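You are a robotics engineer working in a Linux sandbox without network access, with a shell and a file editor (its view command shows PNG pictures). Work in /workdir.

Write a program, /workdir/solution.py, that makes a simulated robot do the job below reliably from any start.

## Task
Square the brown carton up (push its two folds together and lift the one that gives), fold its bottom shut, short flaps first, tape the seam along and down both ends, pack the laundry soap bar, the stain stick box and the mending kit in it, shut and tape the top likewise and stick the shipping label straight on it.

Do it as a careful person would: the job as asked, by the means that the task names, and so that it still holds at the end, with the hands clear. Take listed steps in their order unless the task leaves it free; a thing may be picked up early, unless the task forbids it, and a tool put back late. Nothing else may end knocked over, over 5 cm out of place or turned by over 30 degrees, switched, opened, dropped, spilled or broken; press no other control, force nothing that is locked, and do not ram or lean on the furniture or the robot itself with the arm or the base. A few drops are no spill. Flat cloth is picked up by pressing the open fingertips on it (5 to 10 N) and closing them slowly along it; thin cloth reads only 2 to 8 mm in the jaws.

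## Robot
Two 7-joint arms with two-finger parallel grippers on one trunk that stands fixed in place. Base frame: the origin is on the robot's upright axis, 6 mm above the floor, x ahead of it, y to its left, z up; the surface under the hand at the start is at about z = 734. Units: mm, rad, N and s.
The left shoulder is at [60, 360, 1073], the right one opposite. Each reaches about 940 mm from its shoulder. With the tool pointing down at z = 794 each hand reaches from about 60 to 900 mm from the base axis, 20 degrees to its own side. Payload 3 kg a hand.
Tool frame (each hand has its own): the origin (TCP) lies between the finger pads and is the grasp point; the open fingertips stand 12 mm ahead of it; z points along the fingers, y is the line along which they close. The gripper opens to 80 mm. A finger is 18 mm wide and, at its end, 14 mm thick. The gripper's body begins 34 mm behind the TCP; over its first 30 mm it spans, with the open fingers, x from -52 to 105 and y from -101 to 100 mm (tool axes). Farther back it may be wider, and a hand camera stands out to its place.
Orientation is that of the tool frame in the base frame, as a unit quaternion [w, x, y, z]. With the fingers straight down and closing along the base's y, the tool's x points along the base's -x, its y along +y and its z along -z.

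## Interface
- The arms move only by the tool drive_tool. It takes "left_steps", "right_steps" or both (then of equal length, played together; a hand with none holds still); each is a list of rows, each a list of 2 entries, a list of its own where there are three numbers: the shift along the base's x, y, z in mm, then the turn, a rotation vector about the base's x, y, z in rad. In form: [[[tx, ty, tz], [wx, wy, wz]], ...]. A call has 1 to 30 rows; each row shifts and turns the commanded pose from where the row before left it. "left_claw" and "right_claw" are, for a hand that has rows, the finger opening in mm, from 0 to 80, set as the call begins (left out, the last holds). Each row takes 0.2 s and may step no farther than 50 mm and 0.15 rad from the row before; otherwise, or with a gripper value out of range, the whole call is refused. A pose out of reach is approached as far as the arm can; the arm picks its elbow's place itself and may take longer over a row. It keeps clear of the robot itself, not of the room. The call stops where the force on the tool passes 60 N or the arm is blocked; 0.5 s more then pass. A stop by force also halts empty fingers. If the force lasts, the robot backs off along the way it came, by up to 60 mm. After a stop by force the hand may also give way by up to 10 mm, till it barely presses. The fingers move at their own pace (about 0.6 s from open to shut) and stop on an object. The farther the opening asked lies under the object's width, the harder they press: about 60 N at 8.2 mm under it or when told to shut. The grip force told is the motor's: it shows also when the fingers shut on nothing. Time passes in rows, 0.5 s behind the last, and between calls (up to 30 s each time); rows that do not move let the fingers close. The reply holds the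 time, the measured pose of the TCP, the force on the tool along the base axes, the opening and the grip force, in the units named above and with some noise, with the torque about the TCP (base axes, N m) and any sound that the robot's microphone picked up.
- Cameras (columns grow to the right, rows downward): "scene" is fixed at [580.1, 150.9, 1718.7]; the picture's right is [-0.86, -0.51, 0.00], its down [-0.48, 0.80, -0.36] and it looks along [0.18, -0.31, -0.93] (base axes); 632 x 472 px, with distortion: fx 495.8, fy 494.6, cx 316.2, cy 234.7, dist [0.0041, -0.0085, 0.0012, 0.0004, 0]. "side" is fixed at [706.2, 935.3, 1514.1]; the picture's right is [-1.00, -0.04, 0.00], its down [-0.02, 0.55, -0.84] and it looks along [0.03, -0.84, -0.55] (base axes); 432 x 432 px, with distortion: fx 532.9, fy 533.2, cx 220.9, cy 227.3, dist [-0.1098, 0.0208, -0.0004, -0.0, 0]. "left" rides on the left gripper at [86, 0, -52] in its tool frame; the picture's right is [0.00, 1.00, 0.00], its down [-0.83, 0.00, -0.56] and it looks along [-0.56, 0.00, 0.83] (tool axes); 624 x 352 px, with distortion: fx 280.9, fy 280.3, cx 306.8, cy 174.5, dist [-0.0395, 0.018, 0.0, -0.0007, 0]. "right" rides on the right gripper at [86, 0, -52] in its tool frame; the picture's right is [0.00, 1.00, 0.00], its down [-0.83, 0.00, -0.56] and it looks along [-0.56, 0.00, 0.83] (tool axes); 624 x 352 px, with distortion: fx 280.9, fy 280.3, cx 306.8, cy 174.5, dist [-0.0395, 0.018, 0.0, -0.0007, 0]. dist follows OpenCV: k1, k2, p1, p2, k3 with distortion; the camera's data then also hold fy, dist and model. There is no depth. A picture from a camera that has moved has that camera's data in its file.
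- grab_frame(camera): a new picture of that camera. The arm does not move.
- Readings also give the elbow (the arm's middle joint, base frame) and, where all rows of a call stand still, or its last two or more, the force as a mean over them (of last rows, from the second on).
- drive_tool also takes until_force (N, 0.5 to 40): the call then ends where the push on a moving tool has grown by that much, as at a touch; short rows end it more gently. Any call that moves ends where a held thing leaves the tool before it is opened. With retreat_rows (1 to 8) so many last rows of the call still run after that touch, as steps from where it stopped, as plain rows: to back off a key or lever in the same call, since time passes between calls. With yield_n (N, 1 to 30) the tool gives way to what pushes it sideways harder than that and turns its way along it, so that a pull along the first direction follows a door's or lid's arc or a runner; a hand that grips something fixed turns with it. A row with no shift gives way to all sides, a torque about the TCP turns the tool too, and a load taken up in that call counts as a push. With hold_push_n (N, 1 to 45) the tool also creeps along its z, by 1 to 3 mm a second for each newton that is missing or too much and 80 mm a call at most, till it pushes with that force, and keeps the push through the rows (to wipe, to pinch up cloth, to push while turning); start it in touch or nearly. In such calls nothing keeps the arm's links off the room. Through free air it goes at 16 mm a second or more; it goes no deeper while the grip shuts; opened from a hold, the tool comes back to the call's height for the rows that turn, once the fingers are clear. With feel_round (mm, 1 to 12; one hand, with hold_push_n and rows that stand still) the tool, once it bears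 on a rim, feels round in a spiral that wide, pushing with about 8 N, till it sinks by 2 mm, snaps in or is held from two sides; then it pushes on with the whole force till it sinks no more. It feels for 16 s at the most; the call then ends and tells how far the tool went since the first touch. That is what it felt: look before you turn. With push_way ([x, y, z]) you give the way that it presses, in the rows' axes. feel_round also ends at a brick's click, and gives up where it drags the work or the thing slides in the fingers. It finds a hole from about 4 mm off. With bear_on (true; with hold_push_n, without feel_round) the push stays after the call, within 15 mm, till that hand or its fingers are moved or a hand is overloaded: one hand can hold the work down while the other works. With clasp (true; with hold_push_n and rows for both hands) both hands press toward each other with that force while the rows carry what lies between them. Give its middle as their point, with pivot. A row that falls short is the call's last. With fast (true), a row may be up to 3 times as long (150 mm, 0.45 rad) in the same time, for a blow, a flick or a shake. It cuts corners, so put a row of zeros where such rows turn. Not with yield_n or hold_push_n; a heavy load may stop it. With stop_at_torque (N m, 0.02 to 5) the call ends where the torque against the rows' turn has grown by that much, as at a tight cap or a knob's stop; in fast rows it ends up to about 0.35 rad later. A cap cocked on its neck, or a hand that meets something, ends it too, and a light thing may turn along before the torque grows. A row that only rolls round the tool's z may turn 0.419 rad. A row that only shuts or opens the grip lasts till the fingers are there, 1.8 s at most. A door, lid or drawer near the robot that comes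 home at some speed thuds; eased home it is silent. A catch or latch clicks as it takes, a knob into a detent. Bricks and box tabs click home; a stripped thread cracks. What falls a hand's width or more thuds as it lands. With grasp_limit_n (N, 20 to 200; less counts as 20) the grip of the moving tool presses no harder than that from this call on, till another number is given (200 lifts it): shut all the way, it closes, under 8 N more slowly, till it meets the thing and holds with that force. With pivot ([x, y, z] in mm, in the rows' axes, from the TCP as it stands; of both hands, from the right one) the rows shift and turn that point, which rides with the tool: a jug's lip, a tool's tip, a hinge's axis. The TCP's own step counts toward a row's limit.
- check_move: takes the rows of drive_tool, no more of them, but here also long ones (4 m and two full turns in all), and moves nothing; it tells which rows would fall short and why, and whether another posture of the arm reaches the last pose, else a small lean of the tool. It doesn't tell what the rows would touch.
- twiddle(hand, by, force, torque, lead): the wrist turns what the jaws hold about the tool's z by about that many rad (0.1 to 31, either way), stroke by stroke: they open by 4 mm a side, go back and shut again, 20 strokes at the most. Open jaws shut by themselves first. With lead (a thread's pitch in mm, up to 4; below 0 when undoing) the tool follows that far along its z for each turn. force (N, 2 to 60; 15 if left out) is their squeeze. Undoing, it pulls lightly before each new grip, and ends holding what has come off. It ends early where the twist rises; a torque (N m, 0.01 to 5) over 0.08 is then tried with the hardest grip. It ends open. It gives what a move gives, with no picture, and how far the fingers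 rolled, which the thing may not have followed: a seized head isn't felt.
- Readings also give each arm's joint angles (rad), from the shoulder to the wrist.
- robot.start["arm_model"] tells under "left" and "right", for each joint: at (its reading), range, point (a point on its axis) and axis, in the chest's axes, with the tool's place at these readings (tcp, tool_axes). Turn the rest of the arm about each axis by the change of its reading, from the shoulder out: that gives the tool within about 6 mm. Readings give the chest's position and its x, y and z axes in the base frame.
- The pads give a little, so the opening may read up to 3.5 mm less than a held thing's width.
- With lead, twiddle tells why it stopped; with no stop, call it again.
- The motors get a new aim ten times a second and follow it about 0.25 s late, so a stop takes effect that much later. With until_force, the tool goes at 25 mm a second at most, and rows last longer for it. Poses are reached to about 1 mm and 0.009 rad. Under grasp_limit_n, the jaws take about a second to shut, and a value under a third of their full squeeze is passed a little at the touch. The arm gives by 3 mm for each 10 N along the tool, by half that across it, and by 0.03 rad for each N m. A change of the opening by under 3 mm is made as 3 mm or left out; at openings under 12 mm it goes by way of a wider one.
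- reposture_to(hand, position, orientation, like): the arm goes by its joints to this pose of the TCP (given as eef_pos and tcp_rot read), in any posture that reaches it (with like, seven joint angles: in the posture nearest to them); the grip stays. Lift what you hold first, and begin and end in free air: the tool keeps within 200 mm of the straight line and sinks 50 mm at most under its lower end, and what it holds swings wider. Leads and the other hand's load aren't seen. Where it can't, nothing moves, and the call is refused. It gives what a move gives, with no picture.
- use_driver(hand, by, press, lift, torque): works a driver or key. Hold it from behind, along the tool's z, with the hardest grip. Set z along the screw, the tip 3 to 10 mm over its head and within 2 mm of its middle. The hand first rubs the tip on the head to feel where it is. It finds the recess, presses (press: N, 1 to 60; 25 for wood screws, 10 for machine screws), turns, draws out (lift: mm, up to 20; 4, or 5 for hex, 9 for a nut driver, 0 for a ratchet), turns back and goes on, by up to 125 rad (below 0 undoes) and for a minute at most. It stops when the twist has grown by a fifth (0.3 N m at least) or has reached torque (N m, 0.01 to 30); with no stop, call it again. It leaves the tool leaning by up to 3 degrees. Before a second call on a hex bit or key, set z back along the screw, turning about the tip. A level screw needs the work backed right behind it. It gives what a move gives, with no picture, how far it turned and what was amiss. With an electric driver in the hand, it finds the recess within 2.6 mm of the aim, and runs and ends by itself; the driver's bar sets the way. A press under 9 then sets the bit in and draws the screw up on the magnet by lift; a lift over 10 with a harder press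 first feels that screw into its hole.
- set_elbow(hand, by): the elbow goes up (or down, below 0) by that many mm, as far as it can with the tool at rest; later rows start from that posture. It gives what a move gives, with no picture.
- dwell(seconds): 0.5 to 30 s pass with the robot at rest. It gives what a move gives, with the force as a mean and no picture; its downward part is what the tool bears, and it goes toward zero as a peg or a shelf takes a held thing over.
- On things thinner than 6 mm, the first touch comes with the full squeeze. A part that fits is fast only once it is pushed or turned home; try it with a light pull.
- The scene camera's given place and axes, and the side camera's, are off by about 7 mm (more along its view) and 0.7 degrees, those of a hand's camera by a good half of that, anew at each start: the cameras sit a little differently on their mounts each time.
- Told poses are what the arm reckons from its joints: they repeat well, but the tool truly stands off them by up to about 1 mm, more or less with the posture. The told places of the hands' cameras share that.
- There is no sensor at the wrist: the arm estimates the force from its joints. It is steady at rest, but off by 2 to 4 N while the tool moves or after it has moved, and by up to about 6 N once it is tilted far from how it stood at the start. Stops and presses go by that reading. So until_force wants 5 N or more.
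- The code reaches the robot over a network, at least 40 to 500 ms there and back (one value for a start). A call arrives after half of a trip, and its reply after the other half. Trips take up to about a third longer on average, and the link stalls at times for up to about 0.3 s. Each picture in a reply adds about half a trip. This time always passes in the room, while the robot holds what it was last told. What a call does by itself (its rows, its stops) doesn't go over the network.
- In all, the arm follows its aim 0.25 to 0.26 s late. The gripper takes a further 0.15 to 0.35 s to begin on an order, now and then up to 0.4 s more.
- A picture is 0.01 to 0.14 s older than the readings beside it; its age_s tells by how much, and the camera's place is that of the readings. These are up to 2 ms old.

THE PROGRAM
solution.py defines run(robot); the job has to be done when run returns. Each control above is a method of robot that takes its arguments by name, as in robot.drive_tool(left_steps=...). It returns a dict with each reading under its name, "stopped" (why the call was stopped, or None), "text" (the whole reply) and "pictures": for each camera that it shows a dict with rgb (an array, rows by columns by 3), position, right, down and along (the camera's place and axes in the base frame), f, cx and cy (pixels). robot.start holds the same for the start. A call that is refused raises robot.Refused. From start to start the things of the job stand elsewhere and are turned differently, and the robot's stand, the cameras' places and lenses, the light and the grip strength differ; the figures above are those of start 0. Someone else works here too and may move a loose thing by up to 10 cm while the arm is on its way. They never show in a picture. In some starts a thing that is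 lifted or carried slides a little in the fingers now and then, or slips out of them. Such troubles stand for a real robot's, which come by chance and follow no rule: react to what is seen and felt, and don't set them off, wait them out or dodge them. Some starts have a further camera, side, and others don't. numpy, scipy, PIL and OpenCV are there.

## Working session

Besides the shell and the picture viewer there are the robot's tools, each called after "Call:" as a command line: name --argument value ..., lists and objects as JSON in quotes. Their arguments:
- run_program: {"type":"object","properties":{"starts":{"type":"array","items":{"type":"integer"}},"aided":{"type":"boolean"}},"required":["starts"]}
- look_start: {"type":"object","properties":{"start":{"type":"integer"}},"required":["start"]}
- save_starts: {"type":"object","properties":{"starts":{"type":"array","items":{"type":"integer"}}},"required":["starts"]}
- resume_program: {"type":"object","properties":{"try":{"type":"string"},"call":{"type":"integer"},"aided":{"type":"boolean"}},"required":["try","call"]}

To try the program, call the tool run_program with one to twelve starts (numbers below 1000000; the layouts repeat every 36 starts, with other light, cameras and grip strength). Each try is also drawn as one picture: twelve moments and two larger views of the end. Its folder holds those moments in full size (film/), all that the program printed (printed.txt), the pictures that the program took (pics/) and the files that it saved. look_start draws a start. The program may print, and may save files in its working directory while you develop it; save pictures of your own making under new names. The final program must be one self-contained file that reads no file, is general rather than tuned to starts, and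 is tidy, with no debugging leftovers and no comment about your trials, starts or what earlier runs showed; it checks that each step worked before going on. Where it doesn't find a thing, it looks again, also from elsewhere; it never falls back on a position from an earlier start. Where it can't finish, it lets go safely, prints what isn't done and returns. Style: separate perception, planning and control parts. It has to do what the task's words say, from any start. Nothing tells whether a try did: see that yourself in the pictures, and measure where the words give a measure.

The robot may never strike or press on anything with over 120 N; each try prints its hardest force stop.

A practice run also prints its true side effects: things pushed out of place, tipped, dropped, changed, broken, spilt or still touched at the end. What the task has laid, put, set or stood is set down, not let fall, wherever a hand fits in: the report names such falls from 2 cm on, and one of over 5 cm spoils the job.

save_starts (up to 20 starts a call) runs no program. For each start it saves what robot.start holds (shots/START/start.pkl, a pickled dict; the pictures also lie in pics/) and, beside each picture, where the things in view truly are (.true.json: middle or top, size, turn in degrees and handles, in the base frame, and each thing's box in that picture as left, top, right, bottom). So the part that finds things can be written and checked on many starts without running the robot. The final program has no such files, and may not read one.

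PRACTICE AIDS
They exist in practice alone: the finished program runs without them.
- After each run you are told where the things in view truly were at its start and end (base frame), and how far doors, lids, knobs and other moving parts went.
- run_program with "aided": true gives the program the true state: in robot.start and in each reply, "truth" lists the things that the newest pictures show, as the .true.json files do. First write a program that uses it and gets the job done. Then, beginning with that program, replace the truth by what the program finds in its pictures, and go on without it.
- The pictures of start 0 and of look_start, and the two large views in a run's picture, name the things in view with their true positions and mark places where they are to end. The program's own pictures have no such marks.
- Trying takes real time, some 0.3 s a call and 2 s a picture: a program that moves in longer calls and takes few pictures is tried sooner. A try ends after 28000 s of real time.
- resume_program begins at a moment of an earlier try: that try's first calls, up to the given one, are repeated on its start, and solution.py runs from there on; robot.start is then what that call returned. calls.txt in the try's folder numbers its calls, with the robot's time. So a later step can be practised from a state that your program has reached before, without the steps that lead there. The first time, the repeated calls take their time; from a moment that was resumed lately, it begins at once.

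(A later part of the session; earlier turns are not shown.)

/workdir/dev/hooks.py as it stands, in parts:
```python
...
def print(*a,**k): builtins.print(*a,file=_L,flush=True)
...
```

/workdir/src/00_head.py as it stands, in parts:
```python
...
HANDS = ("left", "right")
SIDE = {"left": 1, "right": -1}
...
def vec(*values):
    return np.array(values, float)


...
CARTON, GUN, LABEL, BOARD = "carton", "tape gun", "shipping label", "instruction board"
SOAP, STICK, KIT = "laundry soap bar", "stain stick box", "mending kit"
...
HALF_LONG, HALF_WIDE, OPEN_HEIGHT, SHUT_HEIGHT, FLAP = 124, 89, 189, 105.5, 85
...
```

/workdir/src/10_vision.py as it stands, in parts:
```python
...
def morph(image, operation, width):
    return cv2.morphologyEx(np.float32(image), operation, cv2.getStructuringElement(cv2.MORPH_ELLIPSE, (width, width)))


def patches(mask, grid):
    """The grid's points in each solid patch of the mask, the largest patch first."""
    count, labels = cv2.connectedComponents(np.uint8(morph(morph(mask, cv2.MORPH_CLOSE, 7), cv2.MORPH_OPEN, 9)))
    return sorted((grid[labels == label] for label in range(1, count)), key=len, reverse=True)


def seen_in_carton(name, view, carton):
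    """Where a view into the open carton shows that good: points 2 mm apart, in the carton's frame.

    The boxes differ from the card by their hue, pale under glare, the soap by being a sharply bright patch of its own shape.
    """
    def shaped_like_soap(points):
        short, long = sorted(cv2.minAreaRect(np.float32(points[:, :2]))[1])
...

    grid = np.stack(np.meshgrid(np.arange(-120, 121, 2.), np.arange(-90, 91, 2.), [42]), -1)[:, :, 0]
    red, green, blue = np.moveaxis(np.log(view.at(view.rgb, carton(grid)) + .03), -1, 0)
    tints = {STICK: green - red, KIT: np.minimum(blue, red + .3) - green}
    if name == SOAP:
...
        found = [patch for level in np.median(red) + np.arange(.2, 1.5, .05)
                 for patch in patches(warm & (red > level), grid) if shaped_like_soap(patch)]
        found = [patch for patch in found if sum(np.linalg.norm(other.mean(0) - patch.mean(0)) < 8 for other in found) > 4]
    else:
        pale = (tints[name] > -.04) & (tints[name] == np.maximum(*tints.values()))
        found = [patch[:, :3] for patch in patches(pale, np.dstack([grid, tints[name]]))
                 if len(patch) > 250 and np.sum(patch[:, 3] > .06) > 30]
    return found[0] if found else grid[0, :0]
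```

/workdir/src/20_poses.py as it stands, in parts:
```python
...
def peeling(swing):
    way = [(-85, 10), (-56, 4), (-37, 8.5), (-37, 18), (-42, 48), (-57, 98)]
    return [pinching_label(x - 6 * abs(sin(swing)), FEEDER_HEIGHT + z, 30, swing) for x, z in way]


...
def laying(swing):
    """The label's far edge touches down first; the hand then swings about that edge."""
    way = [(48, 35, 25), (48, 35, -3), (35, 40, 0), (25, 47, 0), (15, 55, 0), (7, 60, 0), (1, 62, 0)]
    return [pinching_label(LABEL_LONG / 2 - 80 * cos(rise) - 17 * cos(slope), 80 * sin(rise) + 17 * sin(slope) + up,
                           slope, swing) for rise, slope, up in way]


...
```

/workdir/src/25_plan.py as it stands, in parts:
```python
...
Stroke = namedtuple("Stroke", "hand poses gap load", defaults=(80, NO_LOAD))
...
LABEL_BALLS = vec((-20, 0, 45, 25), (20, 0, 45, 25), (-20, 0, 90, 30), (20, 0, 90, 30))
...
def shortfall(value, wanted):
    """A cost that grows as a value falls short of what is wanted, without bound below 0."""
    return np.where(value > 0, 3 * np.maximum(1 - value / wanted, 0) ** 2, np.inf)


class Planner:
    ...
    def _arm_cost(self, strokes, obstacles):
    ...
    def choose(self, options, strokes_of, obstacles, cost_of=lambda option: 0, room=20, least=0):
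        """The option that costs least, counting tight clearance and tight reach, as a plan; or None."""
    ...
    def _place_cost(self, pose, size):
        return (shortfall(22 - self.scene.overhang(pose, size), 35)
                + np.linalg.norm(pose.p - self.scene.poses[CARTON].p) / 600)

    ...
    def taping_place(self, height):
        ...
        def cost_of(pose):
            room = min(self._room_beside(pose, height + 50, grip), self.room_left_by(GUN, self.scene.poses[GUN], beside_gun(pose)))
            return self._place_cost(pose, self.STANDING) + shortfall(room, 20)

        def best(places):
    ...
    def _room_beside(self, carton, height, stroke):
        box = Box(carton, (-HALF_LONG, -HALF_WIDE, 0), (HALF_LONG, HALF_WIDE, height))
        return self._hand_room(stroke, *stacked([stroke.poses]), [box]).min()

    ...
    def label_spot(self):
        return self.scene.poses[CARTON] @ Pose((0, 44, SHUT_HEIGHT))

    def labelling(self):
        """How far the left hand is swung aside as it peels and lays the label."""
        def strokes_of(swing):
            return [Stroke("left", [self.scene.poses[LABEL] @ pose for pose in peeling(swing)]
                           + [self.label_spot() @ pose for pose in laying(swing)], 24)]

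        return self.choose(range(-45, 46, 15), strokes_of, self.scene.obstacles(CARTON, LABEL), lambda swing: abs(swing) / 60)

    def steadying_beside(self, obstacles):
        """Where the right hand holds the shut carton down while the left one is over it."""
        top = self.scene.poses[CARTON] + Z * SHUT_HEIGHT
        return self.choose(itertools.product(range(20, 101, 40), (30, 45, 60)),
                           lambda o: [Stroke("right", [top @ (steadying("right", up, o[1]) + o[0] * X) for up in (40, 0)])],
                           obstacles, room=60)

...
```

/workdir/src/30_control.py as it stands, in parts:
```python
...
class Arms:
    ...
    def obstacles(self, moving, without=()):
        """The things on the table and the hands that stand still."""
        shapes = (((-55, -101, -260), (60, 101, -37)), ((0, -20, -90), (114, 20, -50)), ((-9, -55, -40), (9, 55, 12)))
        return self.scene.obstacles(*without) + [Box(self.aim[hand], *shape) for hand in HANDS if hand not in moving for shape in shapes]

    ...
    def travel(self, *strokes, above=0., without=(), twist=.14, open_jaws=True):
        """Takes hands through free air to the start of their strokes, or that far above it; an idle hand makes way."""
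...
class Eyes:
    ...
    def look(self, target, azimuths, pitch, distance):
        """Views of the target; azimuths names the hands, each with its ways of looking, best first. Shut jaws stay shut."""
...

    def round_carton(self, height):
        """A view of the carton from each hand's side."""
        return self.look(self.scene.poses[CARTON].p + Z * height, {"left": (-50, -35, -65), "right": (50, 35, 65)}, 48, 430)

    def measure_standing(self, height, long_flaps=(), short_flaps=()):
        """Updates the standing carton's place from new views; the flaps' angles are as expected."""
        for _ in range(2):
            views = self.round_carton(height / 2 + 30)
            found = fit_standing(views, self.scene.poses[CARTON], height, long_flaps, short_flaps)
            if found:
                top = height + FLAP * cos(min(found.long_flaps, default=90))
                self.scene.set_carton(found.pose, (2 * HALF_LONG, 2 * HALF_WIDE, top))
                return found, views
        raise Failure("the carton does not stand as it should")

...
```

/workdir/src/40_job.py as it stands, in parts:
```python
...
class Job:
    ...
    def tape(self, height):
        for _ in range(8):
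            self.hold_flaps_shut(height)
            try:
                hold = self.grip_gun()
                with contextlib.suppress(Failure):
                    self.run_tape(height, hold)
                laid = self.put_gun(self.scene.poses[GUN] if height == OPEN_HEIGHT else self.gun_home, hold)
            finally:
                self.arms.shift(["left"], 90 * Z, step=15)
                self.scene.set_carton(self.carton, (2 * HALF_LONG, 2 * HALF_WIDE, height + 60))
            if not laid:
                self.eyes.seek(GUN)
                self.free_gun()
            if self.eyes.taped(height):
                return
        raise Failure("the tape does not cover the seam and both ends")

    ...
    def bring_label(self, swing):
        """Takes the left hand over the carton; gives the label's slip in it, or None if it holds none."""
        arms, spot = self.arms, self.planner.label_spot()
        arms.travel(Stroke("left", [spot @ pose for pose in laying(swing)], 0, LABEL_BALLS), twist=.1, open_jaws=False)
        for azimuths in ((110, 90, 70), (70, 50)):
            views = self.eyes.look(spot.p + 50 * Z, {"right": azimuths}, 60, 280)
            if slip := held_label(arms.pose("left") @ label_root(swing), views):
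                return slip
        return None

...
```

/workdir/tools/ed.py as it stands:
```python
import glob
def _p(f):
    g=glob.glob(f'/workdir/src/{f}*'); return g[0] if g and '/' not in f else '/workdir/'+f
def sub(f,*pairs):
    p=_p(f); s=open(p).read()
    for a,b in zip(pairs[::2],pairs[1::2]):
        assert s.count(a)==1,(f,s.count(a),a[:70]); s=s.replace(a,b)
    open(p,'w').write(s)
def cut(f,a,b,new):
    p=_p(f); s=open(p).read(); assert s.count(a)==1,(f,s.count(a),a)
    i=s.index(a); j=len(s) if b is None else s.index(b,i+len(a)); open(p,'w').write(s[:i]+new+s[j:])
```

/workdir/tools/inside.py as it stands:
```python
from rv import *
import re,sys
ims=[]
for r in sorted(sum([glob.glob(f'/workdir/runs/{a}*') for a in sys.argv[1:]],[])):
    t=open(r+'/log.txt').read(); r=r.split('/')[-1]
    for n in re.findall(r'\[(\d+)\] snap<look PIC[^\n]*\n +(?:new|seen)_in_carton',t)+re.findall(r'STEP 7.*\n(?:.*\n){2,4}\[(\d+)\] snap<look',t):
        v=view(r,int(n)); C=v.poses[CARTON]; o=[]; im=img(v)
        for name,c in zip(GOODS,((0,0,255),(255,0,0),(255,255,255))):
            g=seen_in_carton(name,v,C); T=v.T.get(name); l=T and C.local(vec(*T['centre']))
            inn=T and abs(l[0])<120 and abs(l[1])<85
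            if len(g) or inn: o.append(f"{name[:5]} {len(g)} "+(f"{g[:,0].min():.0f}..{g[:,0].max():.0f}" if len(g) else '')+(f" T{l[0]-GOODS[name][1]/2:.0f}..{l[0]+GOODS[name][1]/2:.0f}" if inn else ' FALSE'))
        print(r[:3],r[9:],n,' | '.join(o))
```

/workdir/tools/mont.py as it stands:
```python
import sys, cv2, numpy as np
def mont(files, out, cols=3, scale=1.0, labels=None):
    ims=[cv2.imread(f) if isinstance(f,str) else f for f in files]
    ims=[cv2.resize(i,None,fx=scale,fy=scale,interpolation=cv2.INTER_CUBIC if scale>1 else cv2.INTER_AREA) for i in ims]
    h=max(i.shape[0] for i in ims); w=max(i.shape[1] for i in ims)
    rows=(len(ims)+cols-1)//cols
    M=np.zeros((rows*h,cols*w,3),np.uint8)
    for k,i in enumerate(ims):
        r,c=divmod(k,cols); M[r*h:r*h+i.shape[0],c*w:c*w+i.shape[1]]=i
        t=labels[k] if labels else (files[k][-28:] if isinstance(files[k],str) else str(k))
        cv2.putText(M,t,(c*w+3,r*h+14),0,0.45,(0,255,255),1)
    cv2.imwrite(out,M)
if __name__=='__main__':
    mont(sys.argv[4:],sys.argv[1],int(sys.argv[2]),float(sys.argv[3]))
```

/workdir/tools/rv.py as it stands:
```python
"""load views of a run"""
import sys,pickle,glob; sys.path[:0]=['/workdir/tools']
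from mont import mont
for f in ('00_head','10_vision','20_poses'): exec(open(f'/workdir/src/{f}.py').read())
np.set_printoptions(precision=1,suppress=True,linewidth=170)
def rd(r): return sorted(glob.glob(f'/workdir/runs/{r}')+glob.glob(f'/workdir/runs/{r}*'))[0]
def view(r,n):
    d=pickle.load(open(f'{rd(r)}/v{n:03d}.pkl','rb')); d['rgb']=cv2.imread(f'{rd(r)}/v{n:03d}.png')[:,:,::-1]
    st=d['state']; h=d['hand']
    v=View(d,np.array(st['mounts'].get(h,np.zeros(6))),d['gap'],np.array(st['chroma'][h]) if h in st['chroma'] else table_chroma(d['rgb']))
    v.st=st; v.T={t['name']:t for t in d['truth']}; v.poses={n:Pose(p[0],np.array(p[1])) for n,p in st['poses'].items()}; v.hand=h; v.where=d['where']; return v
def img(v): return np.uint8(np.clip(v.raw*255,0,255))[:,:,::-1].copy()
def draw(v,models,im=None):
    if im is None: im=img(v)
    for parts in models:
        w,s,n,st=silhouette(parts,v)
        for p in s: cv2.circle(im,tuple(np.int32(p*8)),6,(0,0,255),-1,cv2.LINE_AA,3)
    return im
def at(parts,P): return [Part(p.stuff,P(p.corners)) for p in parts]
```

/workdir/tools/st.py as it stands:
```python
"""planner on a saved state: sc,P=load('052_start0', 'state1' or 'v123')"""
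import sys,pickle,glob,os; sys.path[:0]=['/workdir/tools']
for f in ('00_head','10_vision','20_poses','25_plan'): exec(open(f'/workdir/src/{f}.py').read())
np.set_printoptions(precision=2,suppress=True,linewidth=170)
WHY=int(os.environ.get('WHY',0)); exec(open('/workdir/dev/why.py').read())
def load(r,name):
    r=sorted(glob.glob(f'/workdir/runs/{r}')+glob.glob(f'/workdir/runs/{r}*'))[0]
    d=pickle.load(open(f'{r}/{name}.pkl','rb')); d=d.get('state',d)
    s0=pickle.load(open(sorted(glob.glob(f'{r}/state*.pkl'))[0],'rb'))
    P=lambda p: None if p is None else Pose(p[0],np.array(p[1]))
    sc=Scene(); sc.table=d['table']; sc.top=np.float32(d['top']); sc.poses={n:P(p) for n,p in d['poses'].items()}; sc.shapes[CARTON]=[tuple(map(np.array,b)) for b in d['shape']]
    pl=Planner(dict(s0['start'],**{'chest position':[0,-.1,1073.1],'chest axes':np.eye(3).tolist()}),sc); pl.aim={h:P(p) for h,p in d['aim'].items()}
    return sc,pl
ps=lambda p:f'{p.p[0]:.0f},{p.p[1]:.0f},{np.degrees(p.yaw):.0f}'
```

```bash
cd /workdir && cat > /tmp/s.py <<'E'
from rv import *
rows=[l.split() for l in open('/tmp/in2.txt')]
def shaped(points):
    short, long = sorted(cv2.minAreaRect(np.float32(points[:, :2]))[1])
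    return 26 < short < 60 and 56 < long < 110 and 4 * len(points) > .85 * short * long
out=[]
for r in rows:
    if 'mendi' in r: continue
    v=view(f'{r[0]}_start{r[1]}',int(r[2])); C=v.poses[CARTON]
    grid = np.stack(np.meshgrid(np.arange(-120, 121, 2.), np.arange(-90, 91, 2.), [42]), -1)[:, :, 0]
    red,green,blue=np.moveaxis(np.log(v.at(v.rgb,C(grid))+.03),-1,0)
    tints = {STICK: green - red, KIT: np.minimum(blue, red + .3) - green}
    warm = (morph(np.maximum(*tints.values()) > .1, cv2.MORPH_CLOSE, 15) == 0) & (grid[..., 1] < 56)
    D={}
    for l in np.arange(.2,2,.05):
        for p in patches(warm&(red>np.median(red)+l),grid):
            if shaped(p): D.setdefault('T' if abs(p[:,0].mean())<45 else 'F',[]).append(l)
    out+=[f'{k}{min(a):.1f}-{max(a):.1f}' for k,a in D.items()]
print(*sorted(out))
E
./py /tmp/s.py
```

```text
F0.2-0.2 F0.2-0.2 F0.2-0.2 F0.2-0.2 F0.2-0.2 F0.2-0.2 F0.2-0.2 F0.2-0.2 F0.2-0.2 F0.2-0.2 F0.2-0.2 F0.2-0.2 F0.2-0.2 F0.2-0.2 F0.2-0.2 F0.2-0.2 F0.2-0.2 F0.2-0.3 F0.2-0.3 F0.2-0.3 F0.2-0.3 F0.2-0.3 F0.2-0.3 F0.2-0.3 F0.2-0.3 F0.2-0.3 F0.2-0.3 F0.2-0.3 F0.2-0.3 F0.2-0.3 F0.2-0.3 F0.2-0.3 F0.2-0.3 F0.2-0.3 F0.2-0.4 F0.2-0.4 F0.2-0.4 F0.2-0.4 F0.2-0.4 F0.2-0.4 F0.2-0.4 F0.2-0.4 F0.2-0.4 F0.2-0.4 F0.2-0.4 F0.2-0.5 F0.2-0.5 F0.2-0.5 F0.2-0.5 F0.2-0.5 F0.2-0.5 F0.2-0.5 F0.2-0.5 F0.2-0.5 F0.2-0.5 F0.2-0.5 F0.2-0.5 F0.2-0.5 F0.2-0.6 F0.2-0.6 F0.2-0.6 F0.2-0.6 F0.2-0.6 F0.2-0.6 F0.2-0.6 F0.2-0.6 F0.2-0.7 F0.2-0.7 F0.3-0.4 F0.3-0.4 F0.3-0.4 F0.3-0.4 F0.3-0.4 F0.3-0.4 F0.3-0.4 F0.3-0.5 F0.3-0.5 F0.3-0.5 F0.4-0.5 F0.4-0.5 F0.4-0.5 F0.4-0.5 F0.4-0.5 F0.4-0.6 F0.4-0.6 F0.5-0.5 F0.5-0.5 F0.5-0.6 F0.5-0.6 F0.5-0.6 F0.5-0.6 F0.6-0.6 F0.6-0.6 F0.6-0.6 F0.6-0.6 F0.6-0.6 F0.6-0.6 F0.6-0.6 F0.6-0.6 F0.6-0.6 F0.6-0.6 F0.6-0.7 F0.7-0.7 F0.7-0.7 F0.7-0.7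 T0.2-0.7 T0.2-0.8 T0.2-0.8 T0.2-0.8 T0.2-0.8 T0.2-0.8 T0.2-0.8 T0.2-0.8 T0.2-0.8 T0.2-0.9 T0.2-0.9 T0.2-0.9 T0.2-0.9 T0.2-0.9 T0.2-0.9 T0.2-0.9 T0.2-0.9 T0.2-0.9 T0.2-0.9 T0.2-0.9 T0.2-0.9 T0.2-0.9 T0.2-1.0 T0.2-1.0 T0.2-1.0 T0.2-1.0 T0.2-1.0 T0.2-1.0 T0.2-1.0 T0.2-1.0 T0.2-1.0 T0.2-1.1 T0.2-1.1 T0.3-0.8 T0.3-0.9 T0.3-0.9 T0.3-0.9 T0.3-1.0 T0.3-1.0 T0.3-1.0 T0.3-1.0 T0.4-0.8 T0.4-0.8 T0.4-0.9 T0.4-0.9 T0.4-0.9 T0.4-0.9 T0.4-1.0 T0.4-1.0 T0.4-1.0 T0.4-1.0 T0.4-1.0 T0.4-1.0 T0.4-1.0 T0.4-1.1 T0.4-1.1 T0.5-0.9 T0.5-0.9 T0.5-1.0 T0.5-1.0 T0.5-1.0 T0.5-1.1 T0.5-1.1 T0.6-0.9 T0.6-1.0 T0.6-1.1
```

```bash
cd /workdir && cat > /tmp/e.py <<'E'
from ed import *
sub('10_vision','np.arange(.2, 1.5, .05)','np.arange(.55, 1.5, .05)','''        found = [patch for patch in found if sum(np.linalg.norm(other.mean(0) - patch.mean(0)) < 8 for other in found) > 4]
''','''        found = [patch for patch in found if np.linalg.norm(found[-1].mean(0) - patch.mean(0)) < 8][:-3]
''')
E
./py /tmp/e.py; ./py tools/inside.py 08 09 10 2>&1 > /tmp/in2.txt; wc -l /tmp/in2.txt; grep -E "laund 0|stain 0|mendi 0|FALSE" /tmp/in2.txt | grep -v "mendi [1-9]"; grep -v mendi /tmp/in2.txt | grep -o "laund [1-9][^|]*"  | sed 's/\.\./ /g; s/T//' | awk '{d=$3-$5; e=$4-$6; if (d*d>25||e*e>25) print}'; N=12 ./lg 104_start86 'STEP 9' | cut -c1-170 | grep "taping_place"; ./py -c "
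from st import *
sc,P=load('104_start86','state11'); print({n:ps(p) for n,p in sc.poses.items()}); print(sc.shapes[LABEL])
for sw in range(-45,46,15):
    s=Stroke('left',[sc.poses[LABEL]@p for p in peeling(sw)],24); print(sw,P._room_beside(sc.poses[CARTON],SHUT_HEIGHT,s), P._arm_cost([Stroke('left', s.poses+[P.label_spot() @ pose for pose in laying(sw)], 24)],sc.obstacles(CARTON,LABEL)))
"
```

```text
185 /tmp/in2.txt
103 77 317 stain 892 -40..-6 T-46..-10 | laund 0  T-4..46
103 93 407 stain 930 -44..-4 T-47..-11 | laund 0  T-4..46
104 80 304 stain 832 -42..-4 T-45..-9 | laund 0  T-4..46
laund 833 0 42 -2 48
     taping_place -> 702.3,-177.9,-10.0 6s
{'instruction board': '963,-240,6', 'tape gun': '741,-636,20', 'shipping label': '777,-12,11', 'carton': '706,-179,-10'}
[((-33, -60, 0), (85, 60, 75)), ((-57, -38, 70), (0, 38, 77))]
-45 27.515804394686484 [inf]
-30 19.211068116326267 [2.4]
-15 -1.7798396547856363 [0.]
0 -12.301270189221896 [0.]
15 -31.39306568065622 [0.]
30 -45.55880204834524 [0.04]
45 -59.05797166477726 [inf]
```

```bash
cd /workdir && cat > /tmp/e.py <<'E'
from ed import *
sub('25_plan','''            return self._place_cost(pose, self.STANDING) + shortfall(room, 20)
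''','''            return self._place_cost(pose, self.STANDING) + shortfall(room, 20) + (height == SHUT_HEIGHT and self._peeling_cost(pose, -15))
''')
cut('25_plan','    def labelling(self):','    def steadying_beside','''    def _peeling(self, swing, *onward):
        return Stroke("left", [*(self.scene.poses[LABEL] @ pose for pose in peeling(swing)), *onward], 24)

    def _peeling_cost(self, carton, swing):
        return max(15 - self._room_beside(carton, SHUT_HEIGHT, self._peeling(swing)), 0) / 5

    def labelling(self):
        """How far the left hand is swung aside as it peels and lays the label."""
        return self.choose(range(-45, 46, 5), lambda swing: [self._peeling(swing, *(self.label_spot() @ pose for pose in laying(swing)))],
                           self.scene.obstacles(CARTON, LABEL), lambda swing: abs(swing) / 60 + self._peeling_cost(self.scene.poses[CARTON], swing))

''')
sub('40_job','''        arms, spot = self.arms, self.planner.label_spot()
        arms.travel(Stroke("left", [spot @ pose for pose in laying(swing)], 0, LABEL_BALLS)''','''        self.eyes.measure_standing(SHUT_HEIGHT)
        arms, spot = self.arms, self.planner.label_spot()
        arms.travel(Stroke("left", [spot @ pose for pose in laying(swing)], 0, LABEL_BALLS)''')
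E
./py /tmp/e.py; sed -n '/    def look(/,/def _touch_table/p' src/30_control.py; (timeout 3000 ./py tools/pp.py > /tmp/pp.txt 2>&1 &) ; ./build from=104_start86:11
```

```text
    def look(self, target, azimuths, pitch, distance):
        """Views of the target; azimuths names the hands, each with its ways of looking, best first. Shut jaws stay shut."""
        obstacles = self.arms.obstacles([*azimuths, *self.arms.idle()])
        strokes = [self.planner.viewpoint(hand, target, ways, pitch, distance, obstacles) for hand, ways in azimuths.items()]
        strokes = [stroke if self.arms.gap(stroke.hand) > 3 else stroke._replace(gap=0) for stroke in strokes if stroke]
        if strokes:
            self.arms.travel(*strokes)
        return [self.snap(stroke.hand) for stroke in strokes]

    def survey(self):
        """Finds the table and the things on it, and learns how the cameras sit on their mounts."""
        scene, views = self.scene, []
        for x, spread, yaw, tilt in SURVEY:
            rotations = {hand: turn(-Z * SIDE[hand] * rad(yaw)) @ turn(Y * rad(tilt)) @ DOWN for hand in HANDS}
            middle = scene.poses[CARTON].p[1] - 70 if CARTON in scene.poses else -150
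            self.arms.travel(*[Stroke(hand, [Pose((x, middle + SIDE[hand] * spread, scene.table + 300), rotations[hand])]) for hand in HANDS])
            views += map(self.snap, HANDS)
            if CARTON not in scene.poses:
                scene.poses.update((CARTON, pose) for pose in (find_flat_carton([view], scene.table) for view in views[-2:]) if pose)
        if CARTON not in scene.poses:
            raise Failure("the carton was not found")
        self._take_stock(views, 12)
        scene.table = self._touch_table(views)
        self._take_stock(views, .3)
        for name in (GUN, LABEL, *GOODS):
            if name not in scene.poses:
                self.seek(name)

    def _take_stock(self, views, height_doubt):
        scene = self.scene
        scene.poses[CARTON] = calibrate(views, list(self.mounts.values()), scene.poses[CARTON], scene.table, height_doubt)
        scene.table = scene.poses[CARTON].p[2]
        scene.top = find_table_top(views, scene.table)
        if scene.top is None:
            raise Failure("the table was not found")
        for name in (BOARD, GUN, LABEL, *GOODS):
            found = find_board(views, scene.table) if name == BOARD else find(name, views, scene.table, scene.in_the_open)
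            if found:
                scene.poses[name] = found

    def _touch_table(self, views):
resume 104_start86 call 607
```

```bash
cd /workdir && cat > /tmp/e.py <<'E'
from ed import *
sub('30_control','''    def round_carton(self, height):
        """A view of the carton from each hand's side."""
        return self.look(self.scene.poses[CARTON].p + Z * height, {"left": (-50, -35, -65), "right": (50, 35, 65)}, 48, 430)
''','''    def round_carton(self, height, hands=HANDS):
        """A view of the carton from each hand's side."""
        return self.look(self.scene.poses[CARTON].p + Z * height, {hand: -SIDE[hand] * vec(50, 35, 65) for hand in hands}, 48, 430)
''','def measure_standing(self, height, long_flaps=(), short_flaps=()):','def measure_standing(self, height, long_flaps=(), short_flaps=(), hands=HANDS):',
'self.round_carton(height / 2 + 30)','self.round_carton(height / 2 + 30, hands)')
sub('40_job','''        self.eyes.measure_standing(SHUT_HEIGHT)
        arms, spot''','''        with contextlib.suppress(Failure):
            self.eyes.measure_standing(SHUT_HEIGHT, hands=["right"])
        arms, spot''')
E
./py /tmp/e.py; ./build from=104_start86:11
```

```text
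resume 104_start86 call 607
```

Call:
resume_program --try "104_start86" --call 607 --aided true

```text
start 86: the program ran to its end; ended at 1446 s after 53 calls; force stops 0; side effects: none; picture: runs/106_start86/film.png
truly, at the start (base frame, mm): brown carton middle [743.0, -250.0, 744.0], turned -90.0 degrees; laundry soap bar middle [557.0, -25.0, 759.0], turned -143.0 degrees; brown carton inside top [698.0, -250.0, 831.0], turned -90.0 degrees; stain stick box middle [537.0, 91.0, 760.0], turned 8.0 degrees; mending kit middle [669.0, 89.0, 756.0], turned -93.0 degrees; shipping label middle [778.0, -13.0, 817.0], turned -79.0 degrees; brown carton front bottom flap middle [649.0, -251.0, 744.0], turned to 0.0 degrees (shut 90.0, open 0.0); brown carton left bottom flap middle [653.0, -216.0, 751.0], turned to 0.0 degrees (shut 90.0, open 0.0); brown carton back bottom flap middle [650.0, -421.0, 754.0], turned to 0.0 degrees (shut 90.0, open 0.0); brown carton right bottom flap middle [655.0, -456.0, 747.0], turned to -0.0 degrees (shut 90.0, open 0.0); brown carton left wall middle [743.0, -215.0, 751.0], turned to 2.0 degrees (shut 90.0, open 0.0); brown carton back wall middle [744.0, -420.0, 754.0], turned to 178.0 degrees (shut 90.0, open 0.0); brown carton right wall middle [745.0, -455.0, 747.0], turned to 2.0 degrees (shut 90.0, open 0.0); label feeder middle [804.0, -8.0, 780.0], turned -79.0 degrees; brown carton left top flap middle [833.0, -214.0, 751.0], turned to 0.0 degrees (shut 90.0, open 0.0); brown carton front top flap middle [837.0, -249.0, 744.0], turned to 0.0 degrees (shut 90.0, open 0.0)
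truly, at the end (base frame, mm): brown carton middle [719.0, -94.0, 795.0], turned -11.0 degrees; laundry soap bar middle [681.0, -186.0, 765.0], turned -101.0 degrees; brown carton inside top [703.0, -179.0, 750.0], turned -11.0 degrees; stain stick box middle [728.0, -213.0, 766.0], turned 82.0 degrees; mending kit middle [693.0, -215.0, 797.0], turned 80.0 degrees; shipping label middle [710.0, -135.0, 847.0], turned -100.0 degrees
truly, parts that move: brown carton front bottom flap turns from 90 (shut) to 0 (open) degrees: 0 at the start, -0.1 to 90.3 on the way, 90 at the end; brown carton left bottom flap turns from 90 (shut) to 0 (open) degrees: 0 at the start, 0 to 151.8 on the way, 89.7 at the end; brown carton back bottom flap turns from 90 (shut) to 0 (open) degrees: 0 at the start, -0.4 to 90.3 on the way, 90 at the end; brown carton right bottom flap turns from 90 (shut) to 0 (open) degrees: -0 at the start, -0 to 151.4 on the way, 89.7 at the end; brown carton left wall turns from 90 (shut) to 0 (open) degrees: 2 at the start, 2 to 135 on the way, 87.8 at the end; brown carton back wall turns from 90 (shut) to 0 (open) degrees: 178 at the start, 45 to 178 on the way, 92.2 at the end; brown carton right wall turns from 90 (shut) to 0 (open) degrees: 2 at the start, 2 to 135 on the way, 87.8 at the end; brown carton left top flap turns from 90 (shut) to 0 (open) degrees: 0 at the start, -1 to 155.8 on the way, 93.4 at the end
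ALL DONE sim 1446s real 154s
```

```bash
cd /workdir && N=40 ./lg 106 | grep "fit_standing\|labelling\|held_label\|laid_label\|take_label" | cut -c1-160; ./build from=104_start115:1
```

```text
     labelling -> -25 
[614] 1348s take_label |l 729,-18,831 F1,2,-1 g24.0
[616] 1355s take_label |l 710,-22,920 F1,3,-2 g0.3/23.1
     fit_standing -> (704.2,-178.1,-9.9 -1.06 []) 
     held_label -> 4.9,1.4,-0.7 
     fit_standing -> (705.2,-179.7,-10.6 -2.44 []) 
     laid_label -> 707.7,-135.0,-9.7 
resume 104_start115 call 17
```

Call:
resume_program --try "104_start115" --call 17 --aided true

```text
start 115: the program ran to its end; ended at 1381 s after 534 calls; force stops 0; side effects: none; picture: runs/107_start115/film.png
truly, at the start (base frame, mm): brown carton middle [540.0, -235.0, 735.0], turned -87.0 degrees; laundry soap bar middle [470.0, -1.0, 751.0], turned 158.0 degrees; brown carton inside top [495.0, -238.0, 822.0], turned -87.0 degrees; stain stick box middle [527.0, 78.0, 752.0], turned 177.0 degrees; mending kit middle [616.0, -24.0, 748.0], turned -24.0 degrees; shipping label middle [791.0, -1.0, 809.0], turned -83.0 degrees; brown carton back bottom flap middle [454.0, -410.0, 745.0], turned to 0.0 degrees (shut 90.0, open 0.0); brown carton front bottom flap middle [446.0, -240.0, 735.0], turned to 0.0 degrees (shut 90.0, open 0.0); brown carton back wall middle [548.0, -405.0, 745.0], turned to 178.0 degrees (shut 90.0, open 0.0); brown carton left bottom flap middle [448.0, -205.0, 742.0], turned to 0.0 degrees (shut 90.0, open 0.0); brown carton left wall middle [538.0, -200.0, 742.0], turned to 2.0 degrees (shut 90.0, open 0.0); brown carton back top flap middle [642.0, -400.0, 745.0], turned to 0.0 degrees (shut 90.0,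 open 0.0); brown carton front top flap middle [634.0, -231.0, 735.0], turned to 0.0 degrees (shut 90.0, open 0.0); brown carton left top flap middle [628.0, -196.0, 742.0], turned to 0.0 degrees (shut 90.0, open 0.0); blue tape gun middle [607.0, -587.0, 763.0], turned 6.0 degrees
truly, at the end (base frame, mm): brown carton middle [531.0, -116.0, 786.0], turned 19.0 degrees; laundry soap bar middle [574.0, -183.0, 756.0], turned -71.0 degrees; brown carton inside top [560.0, -198.0, 741.0], turned 19.0 degrees; stain stick box middle [524.0, -185.0, 758.0], turned -70.0 degrees; mending kit middle [550.0, -167.0, 789.0], turned 108.0 degrees; shipping label middle [541.0, -160.0, 839.0], turned -70.0 degrees; blue tape gun middle [610.0, -600.0, 763.0], turned 6.0 degrees
truly, parts that move: brown carton back bottom flap turns from 90 (shut) to 0 (open) degrees: 0 at the start, -0.1 to 90.4 on the way, 90 at the end; brown carton front bottom flap turns from 90 (shut) to 0 (open) degrees: 0 at the start, 0 to 90.4 on the way, 90 at the end; brown carton back wall turns from 90 (shut) to 0 (open) degrees: 178 at the start, 45 to 178 on the way, 88.2 at the end; brown carton left bottom flap turns from 90 (shut) to 0 (open) degrees: 0 at the start, 0 to 154.6 on the way, 89.7 at the end; brown carton left wall turns from 90 (shut) to 0 (open) degrees: 2 at the start, 2 to 135 on the way, 91.8 at the end; brown carton back top flap turns from 90 (shut) to 0 (open) degrees: 0 at the start, -1.2 to 90.3 on the way, 90.2 at the end; brown carton front top flap turns from 90 (shut) to 0 (open) degrees: 0 at the start, 0 to 90.3 on the way, 90.2 at the end; brown carton left top flap turns from 90 (shut) to 0 (open) degrees: 0 at the start, 0 to 147.8 on the way, 89.9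 at the end
ALL DONE sim 1381s real 1415s
```

View /workdir/runs/107_start115/film.png

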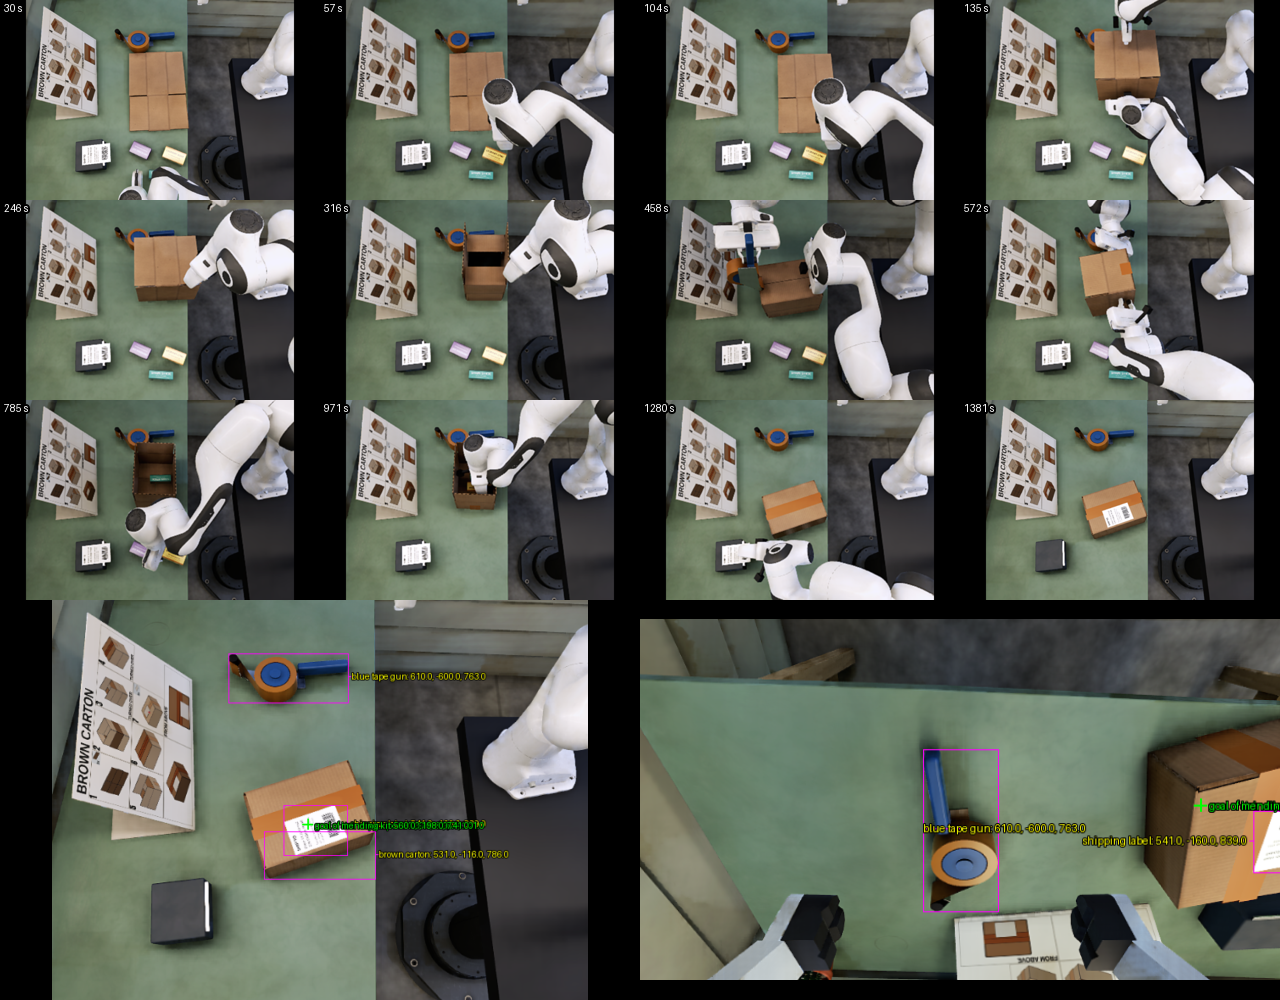

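```bash
cd /workdir; cp -r src bak/src_107; cut -c1-200 /tmp/pp.txt
```

```text
 0 dr [-60. -30.] sq (0, 130) up T 710,-118,-15 t g 15 f P R t l sDRAG mDRAG T t L 10 s l 27s
 1 TAPE sq (-12, 160) up T [.23 21] 695,-83,-10 t g 15 f P R t s[.69 6] l mDRAG T t L 35 s l 35s
 2 dr [-80. -10.] sq (0, 100) up T [.09 12] 678,-194,-20 t g 15 f P R t s l mDRAG T [.21 23] t L 15 s l 28s
 3 dr [-60. -10.] sq (-12, 130) up T [.05 17] 702,-138,-10 t g [.19 38] 32 f P R t s l mDRAG T [.06 100] t L 0 s r 26s
 4 dr [-40. -10.] sq (12, 100) up T [.06 34] 578,-279,10 t g 15 f P R t s l mDRAG T [.22 27] t L 5 s r 28s
 5 sq (-12, 130) up T [.09 13] 688,-183,-15 t g 15 f P R t s l mDRAG T t L 0 s l 29s
 6 dr [-60. -50.] sq (0, 100) up T 685,-55,-10 t g 15 f P L t s l[.76 7] mDRAG T t L 5 s l 25s
 7 dr [-20.  20.] sq (0, 160) up [.73 4] T [.06 11] 524,-307,20 t g 15 f P R t s l m T [.13 36] t L -20 s l 21s
 8 dl [-80. -10.] sq (0, 100) up T [.13 17] 709,-173,-10 t g 15 f P R t s l mDRAG[.55 7] T t L 5 s l 27s
 9 LAUN dr [-120.   20.] sq (-12, 100) up T [.06 18] 671,-173,-15 t g 15 f P R t sDRAG[.87 1] l mDRAG T t L [.16 30] -40 s r 46s
10 dr [-80. -20.] sq (0, 100) up T [.08 14] 647,-101,-10 t g 15 f P R t sDRAG lDRAG m T t L [.17 38] -10 s l 27s
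11 dl [-40. -30.] sq (0, 160) up [.73 5] T 709,-122,-15 t g 15 f P L t s l mDRAG T t L 5 s l 26s
12 sq (0, 160) up T [.10 15] 661,-133,-15 t g 15 f P R t s[.65 8] l mDRAG T [.23 38] t L 30 s r 22s
13 sq (0, 100) up T [.10 13] 660,-133,-15 t g 15 f P R t s l mDRAG T [.23 19] t L -5 s r 26s
14 dr [-120.   20.] sq (0, 100) up T [.12 6] 693,-168,-15 t g 15 f P R t s l mDRAG T [.11 81] t L 0 s r 25s
15 dr [-40. -10.] sq (-12, 130) up T [.09 16] 690,-186,-15 t g 15 f P R t s l mDRAG[.10 7] T t L [.21 35] -25 s r 21s
16 dr [-80.  -0.] sq (-12, 100) up T [.18 11] 703,-145,-15 t g 15 f P R t s[.09 19] l mDRAG T t L 0 s r 24s
17 dr [-120.  -40.] sq (-12, 130) up T [.10 5] 702,-182,-10 t g 15 f P R t s l mDRAG T [.07 86] t L 0 s r 28s
18 sq (-12, 130) up T [.05 15] 640,-106,-10 t g 15 f P R t s l mDRAG T t L 0 s r 23s
19 dr [-100.  -50.] sq (0, 100) up T [.21 14] 677,-71,-10 t g 15 f P L t s lDRAG mDRAG T t L 5 s l 26s
20 dr [-40. -60.] sq (0, 100) up T [.05 47] 556,-195,20 t g 15 f P R t l s mDRAG T [.19 21] t L 15 s l 26s
21 dr [-60. -60.] sq (0, 100) up T [.06 47] 576,-269,10 t g 15 f P R t s[.88 6] l mDRAG[.85 7] T [.15 20] t L -15 s r 25s
22 dr [-20. -30.] sq (0, 100) up T [.06 17] 683,-190,-15 t g 15 f P R t l s mDRAG T [.23 18] t L -5 s l 32s
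23 dr [-40. -50.] sq (0, 100) up T [.19 20] 712,-68,-15 t g 15 f P L t s l mDRAG T [.17 53] t L 10 s r 21s
24 sq (0, 160) up T [.06 23] 578,-280,10 t g 15 f P R t s l mDRAG T [.17 23] t L -15 s r 52s
25 TAPE dl [ 40. -40.] sq (0, 100) up T [.24 27] 694,-76,-10 t g 15 f P L t s l m T t L 0 s l 35s
26 sq (0, 100) up T 691,-53,-10 t g 15 f P L t s l mDRAG T t L 5 s l 21s
27 dr [-60.  -0.] sq (0, 100) up T [.10 19] 675,-152,-15 t g 15 f P R t l sDRAG mDRAG[.73 7] T t L [.24 37] -15 s r 27s
28 dr [-40. -40.] sq (0, 100) up T [.12 11] 643,-79,-10 t g 15 f P R t l sDRAG[.87 9] mDRAG T t L 10 s r 28s
29 dr [-60. -30.] sq (0, 100) up T [.20 11] 683,-111,-15 t g 15 f P R t s l mDRAG T [.18 74] t L -15 s r 30s
30 dr [-40. -10.] sq (0, 100) up T [.24 22] 705,-117,-15 t g 15 f P R t s[.22 74] lDRAG[.23 3] mDRAG T t L 0 s r 31s
31 dr [-60.   0.] sq (0, 100) up T [.08 8] 567,-234,15 t g 15 f P R t s l mDRAG T [.08 2] t L [.19 38] -10 s r 56s
32 dr [-40.  20.] sq (12, 100) up T 698,-106,-15 t g 15 f P L t s l m T t L -5 s l 24s
33 dr [ 20. -20.] sq (0, 130) up T [.13 17] 672,-129,-15 t g 15 f P R t s l mDRAG T t L 0 s r 24s
34 dr [-120.  -20.] sq (0, 160) up T [.14 22] 699,-167,-15 t g 15 f P R t s[.37 7] l mDRAG T t L 0 s l 25s
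35 sq (-12, 130) up T [.08 16] 691,-196,-15 t g 15 f P R t s l mDRAG T t L -5 s r 24s
```

```bash
cd /workdir && ./build final && python3 - <<'E'
import ast,re,collections
s=open('solution.py').read(); t=ast.parse(s)
w=collections.Counter(re.findall(r'\w+',s))
for n in ast.walk(t):
    if isinstance(n,(ast.FunctionDef,ast.ClassDef)) and w[n.name]<2: print('unused def',n.name)
    if isinstance(n,ast.Name) and isinstance(n.ctx,ast.Store) and w[n.id]<2: print('unused name',n.id,n.lineno)
    if isinstance(n,ast.FunctionDef):
        loads={m.id for m in ast.walk(n) if isinstance(m,ast.Name) and isinstance(m.ctx,ast.Load)}
        for m in ast.walk(n):
            if isinstance(m,ast.Name) and isinstance(m.ctx,ast.Store) and m.id not in loads and m.id!='_': print('local',n.name,m.id)
        for a in n.args.args:
            if a.arg not in loads and a.arg not in('self','_'): print('arg',n.name,a.arg)
L=[len(l) for l in s.splitlines()]; print(len(L),'lines; >120:',sum(l>120 for l in L),'>130:',sum(l>130 for l in L),'>140:',sum(l>140 for l in L))
E
./build
```

```text
unused def __call__
unused def __matmul__
unused def __add__
2632 lines; >120: 91 >130: 37 >140: 5
```

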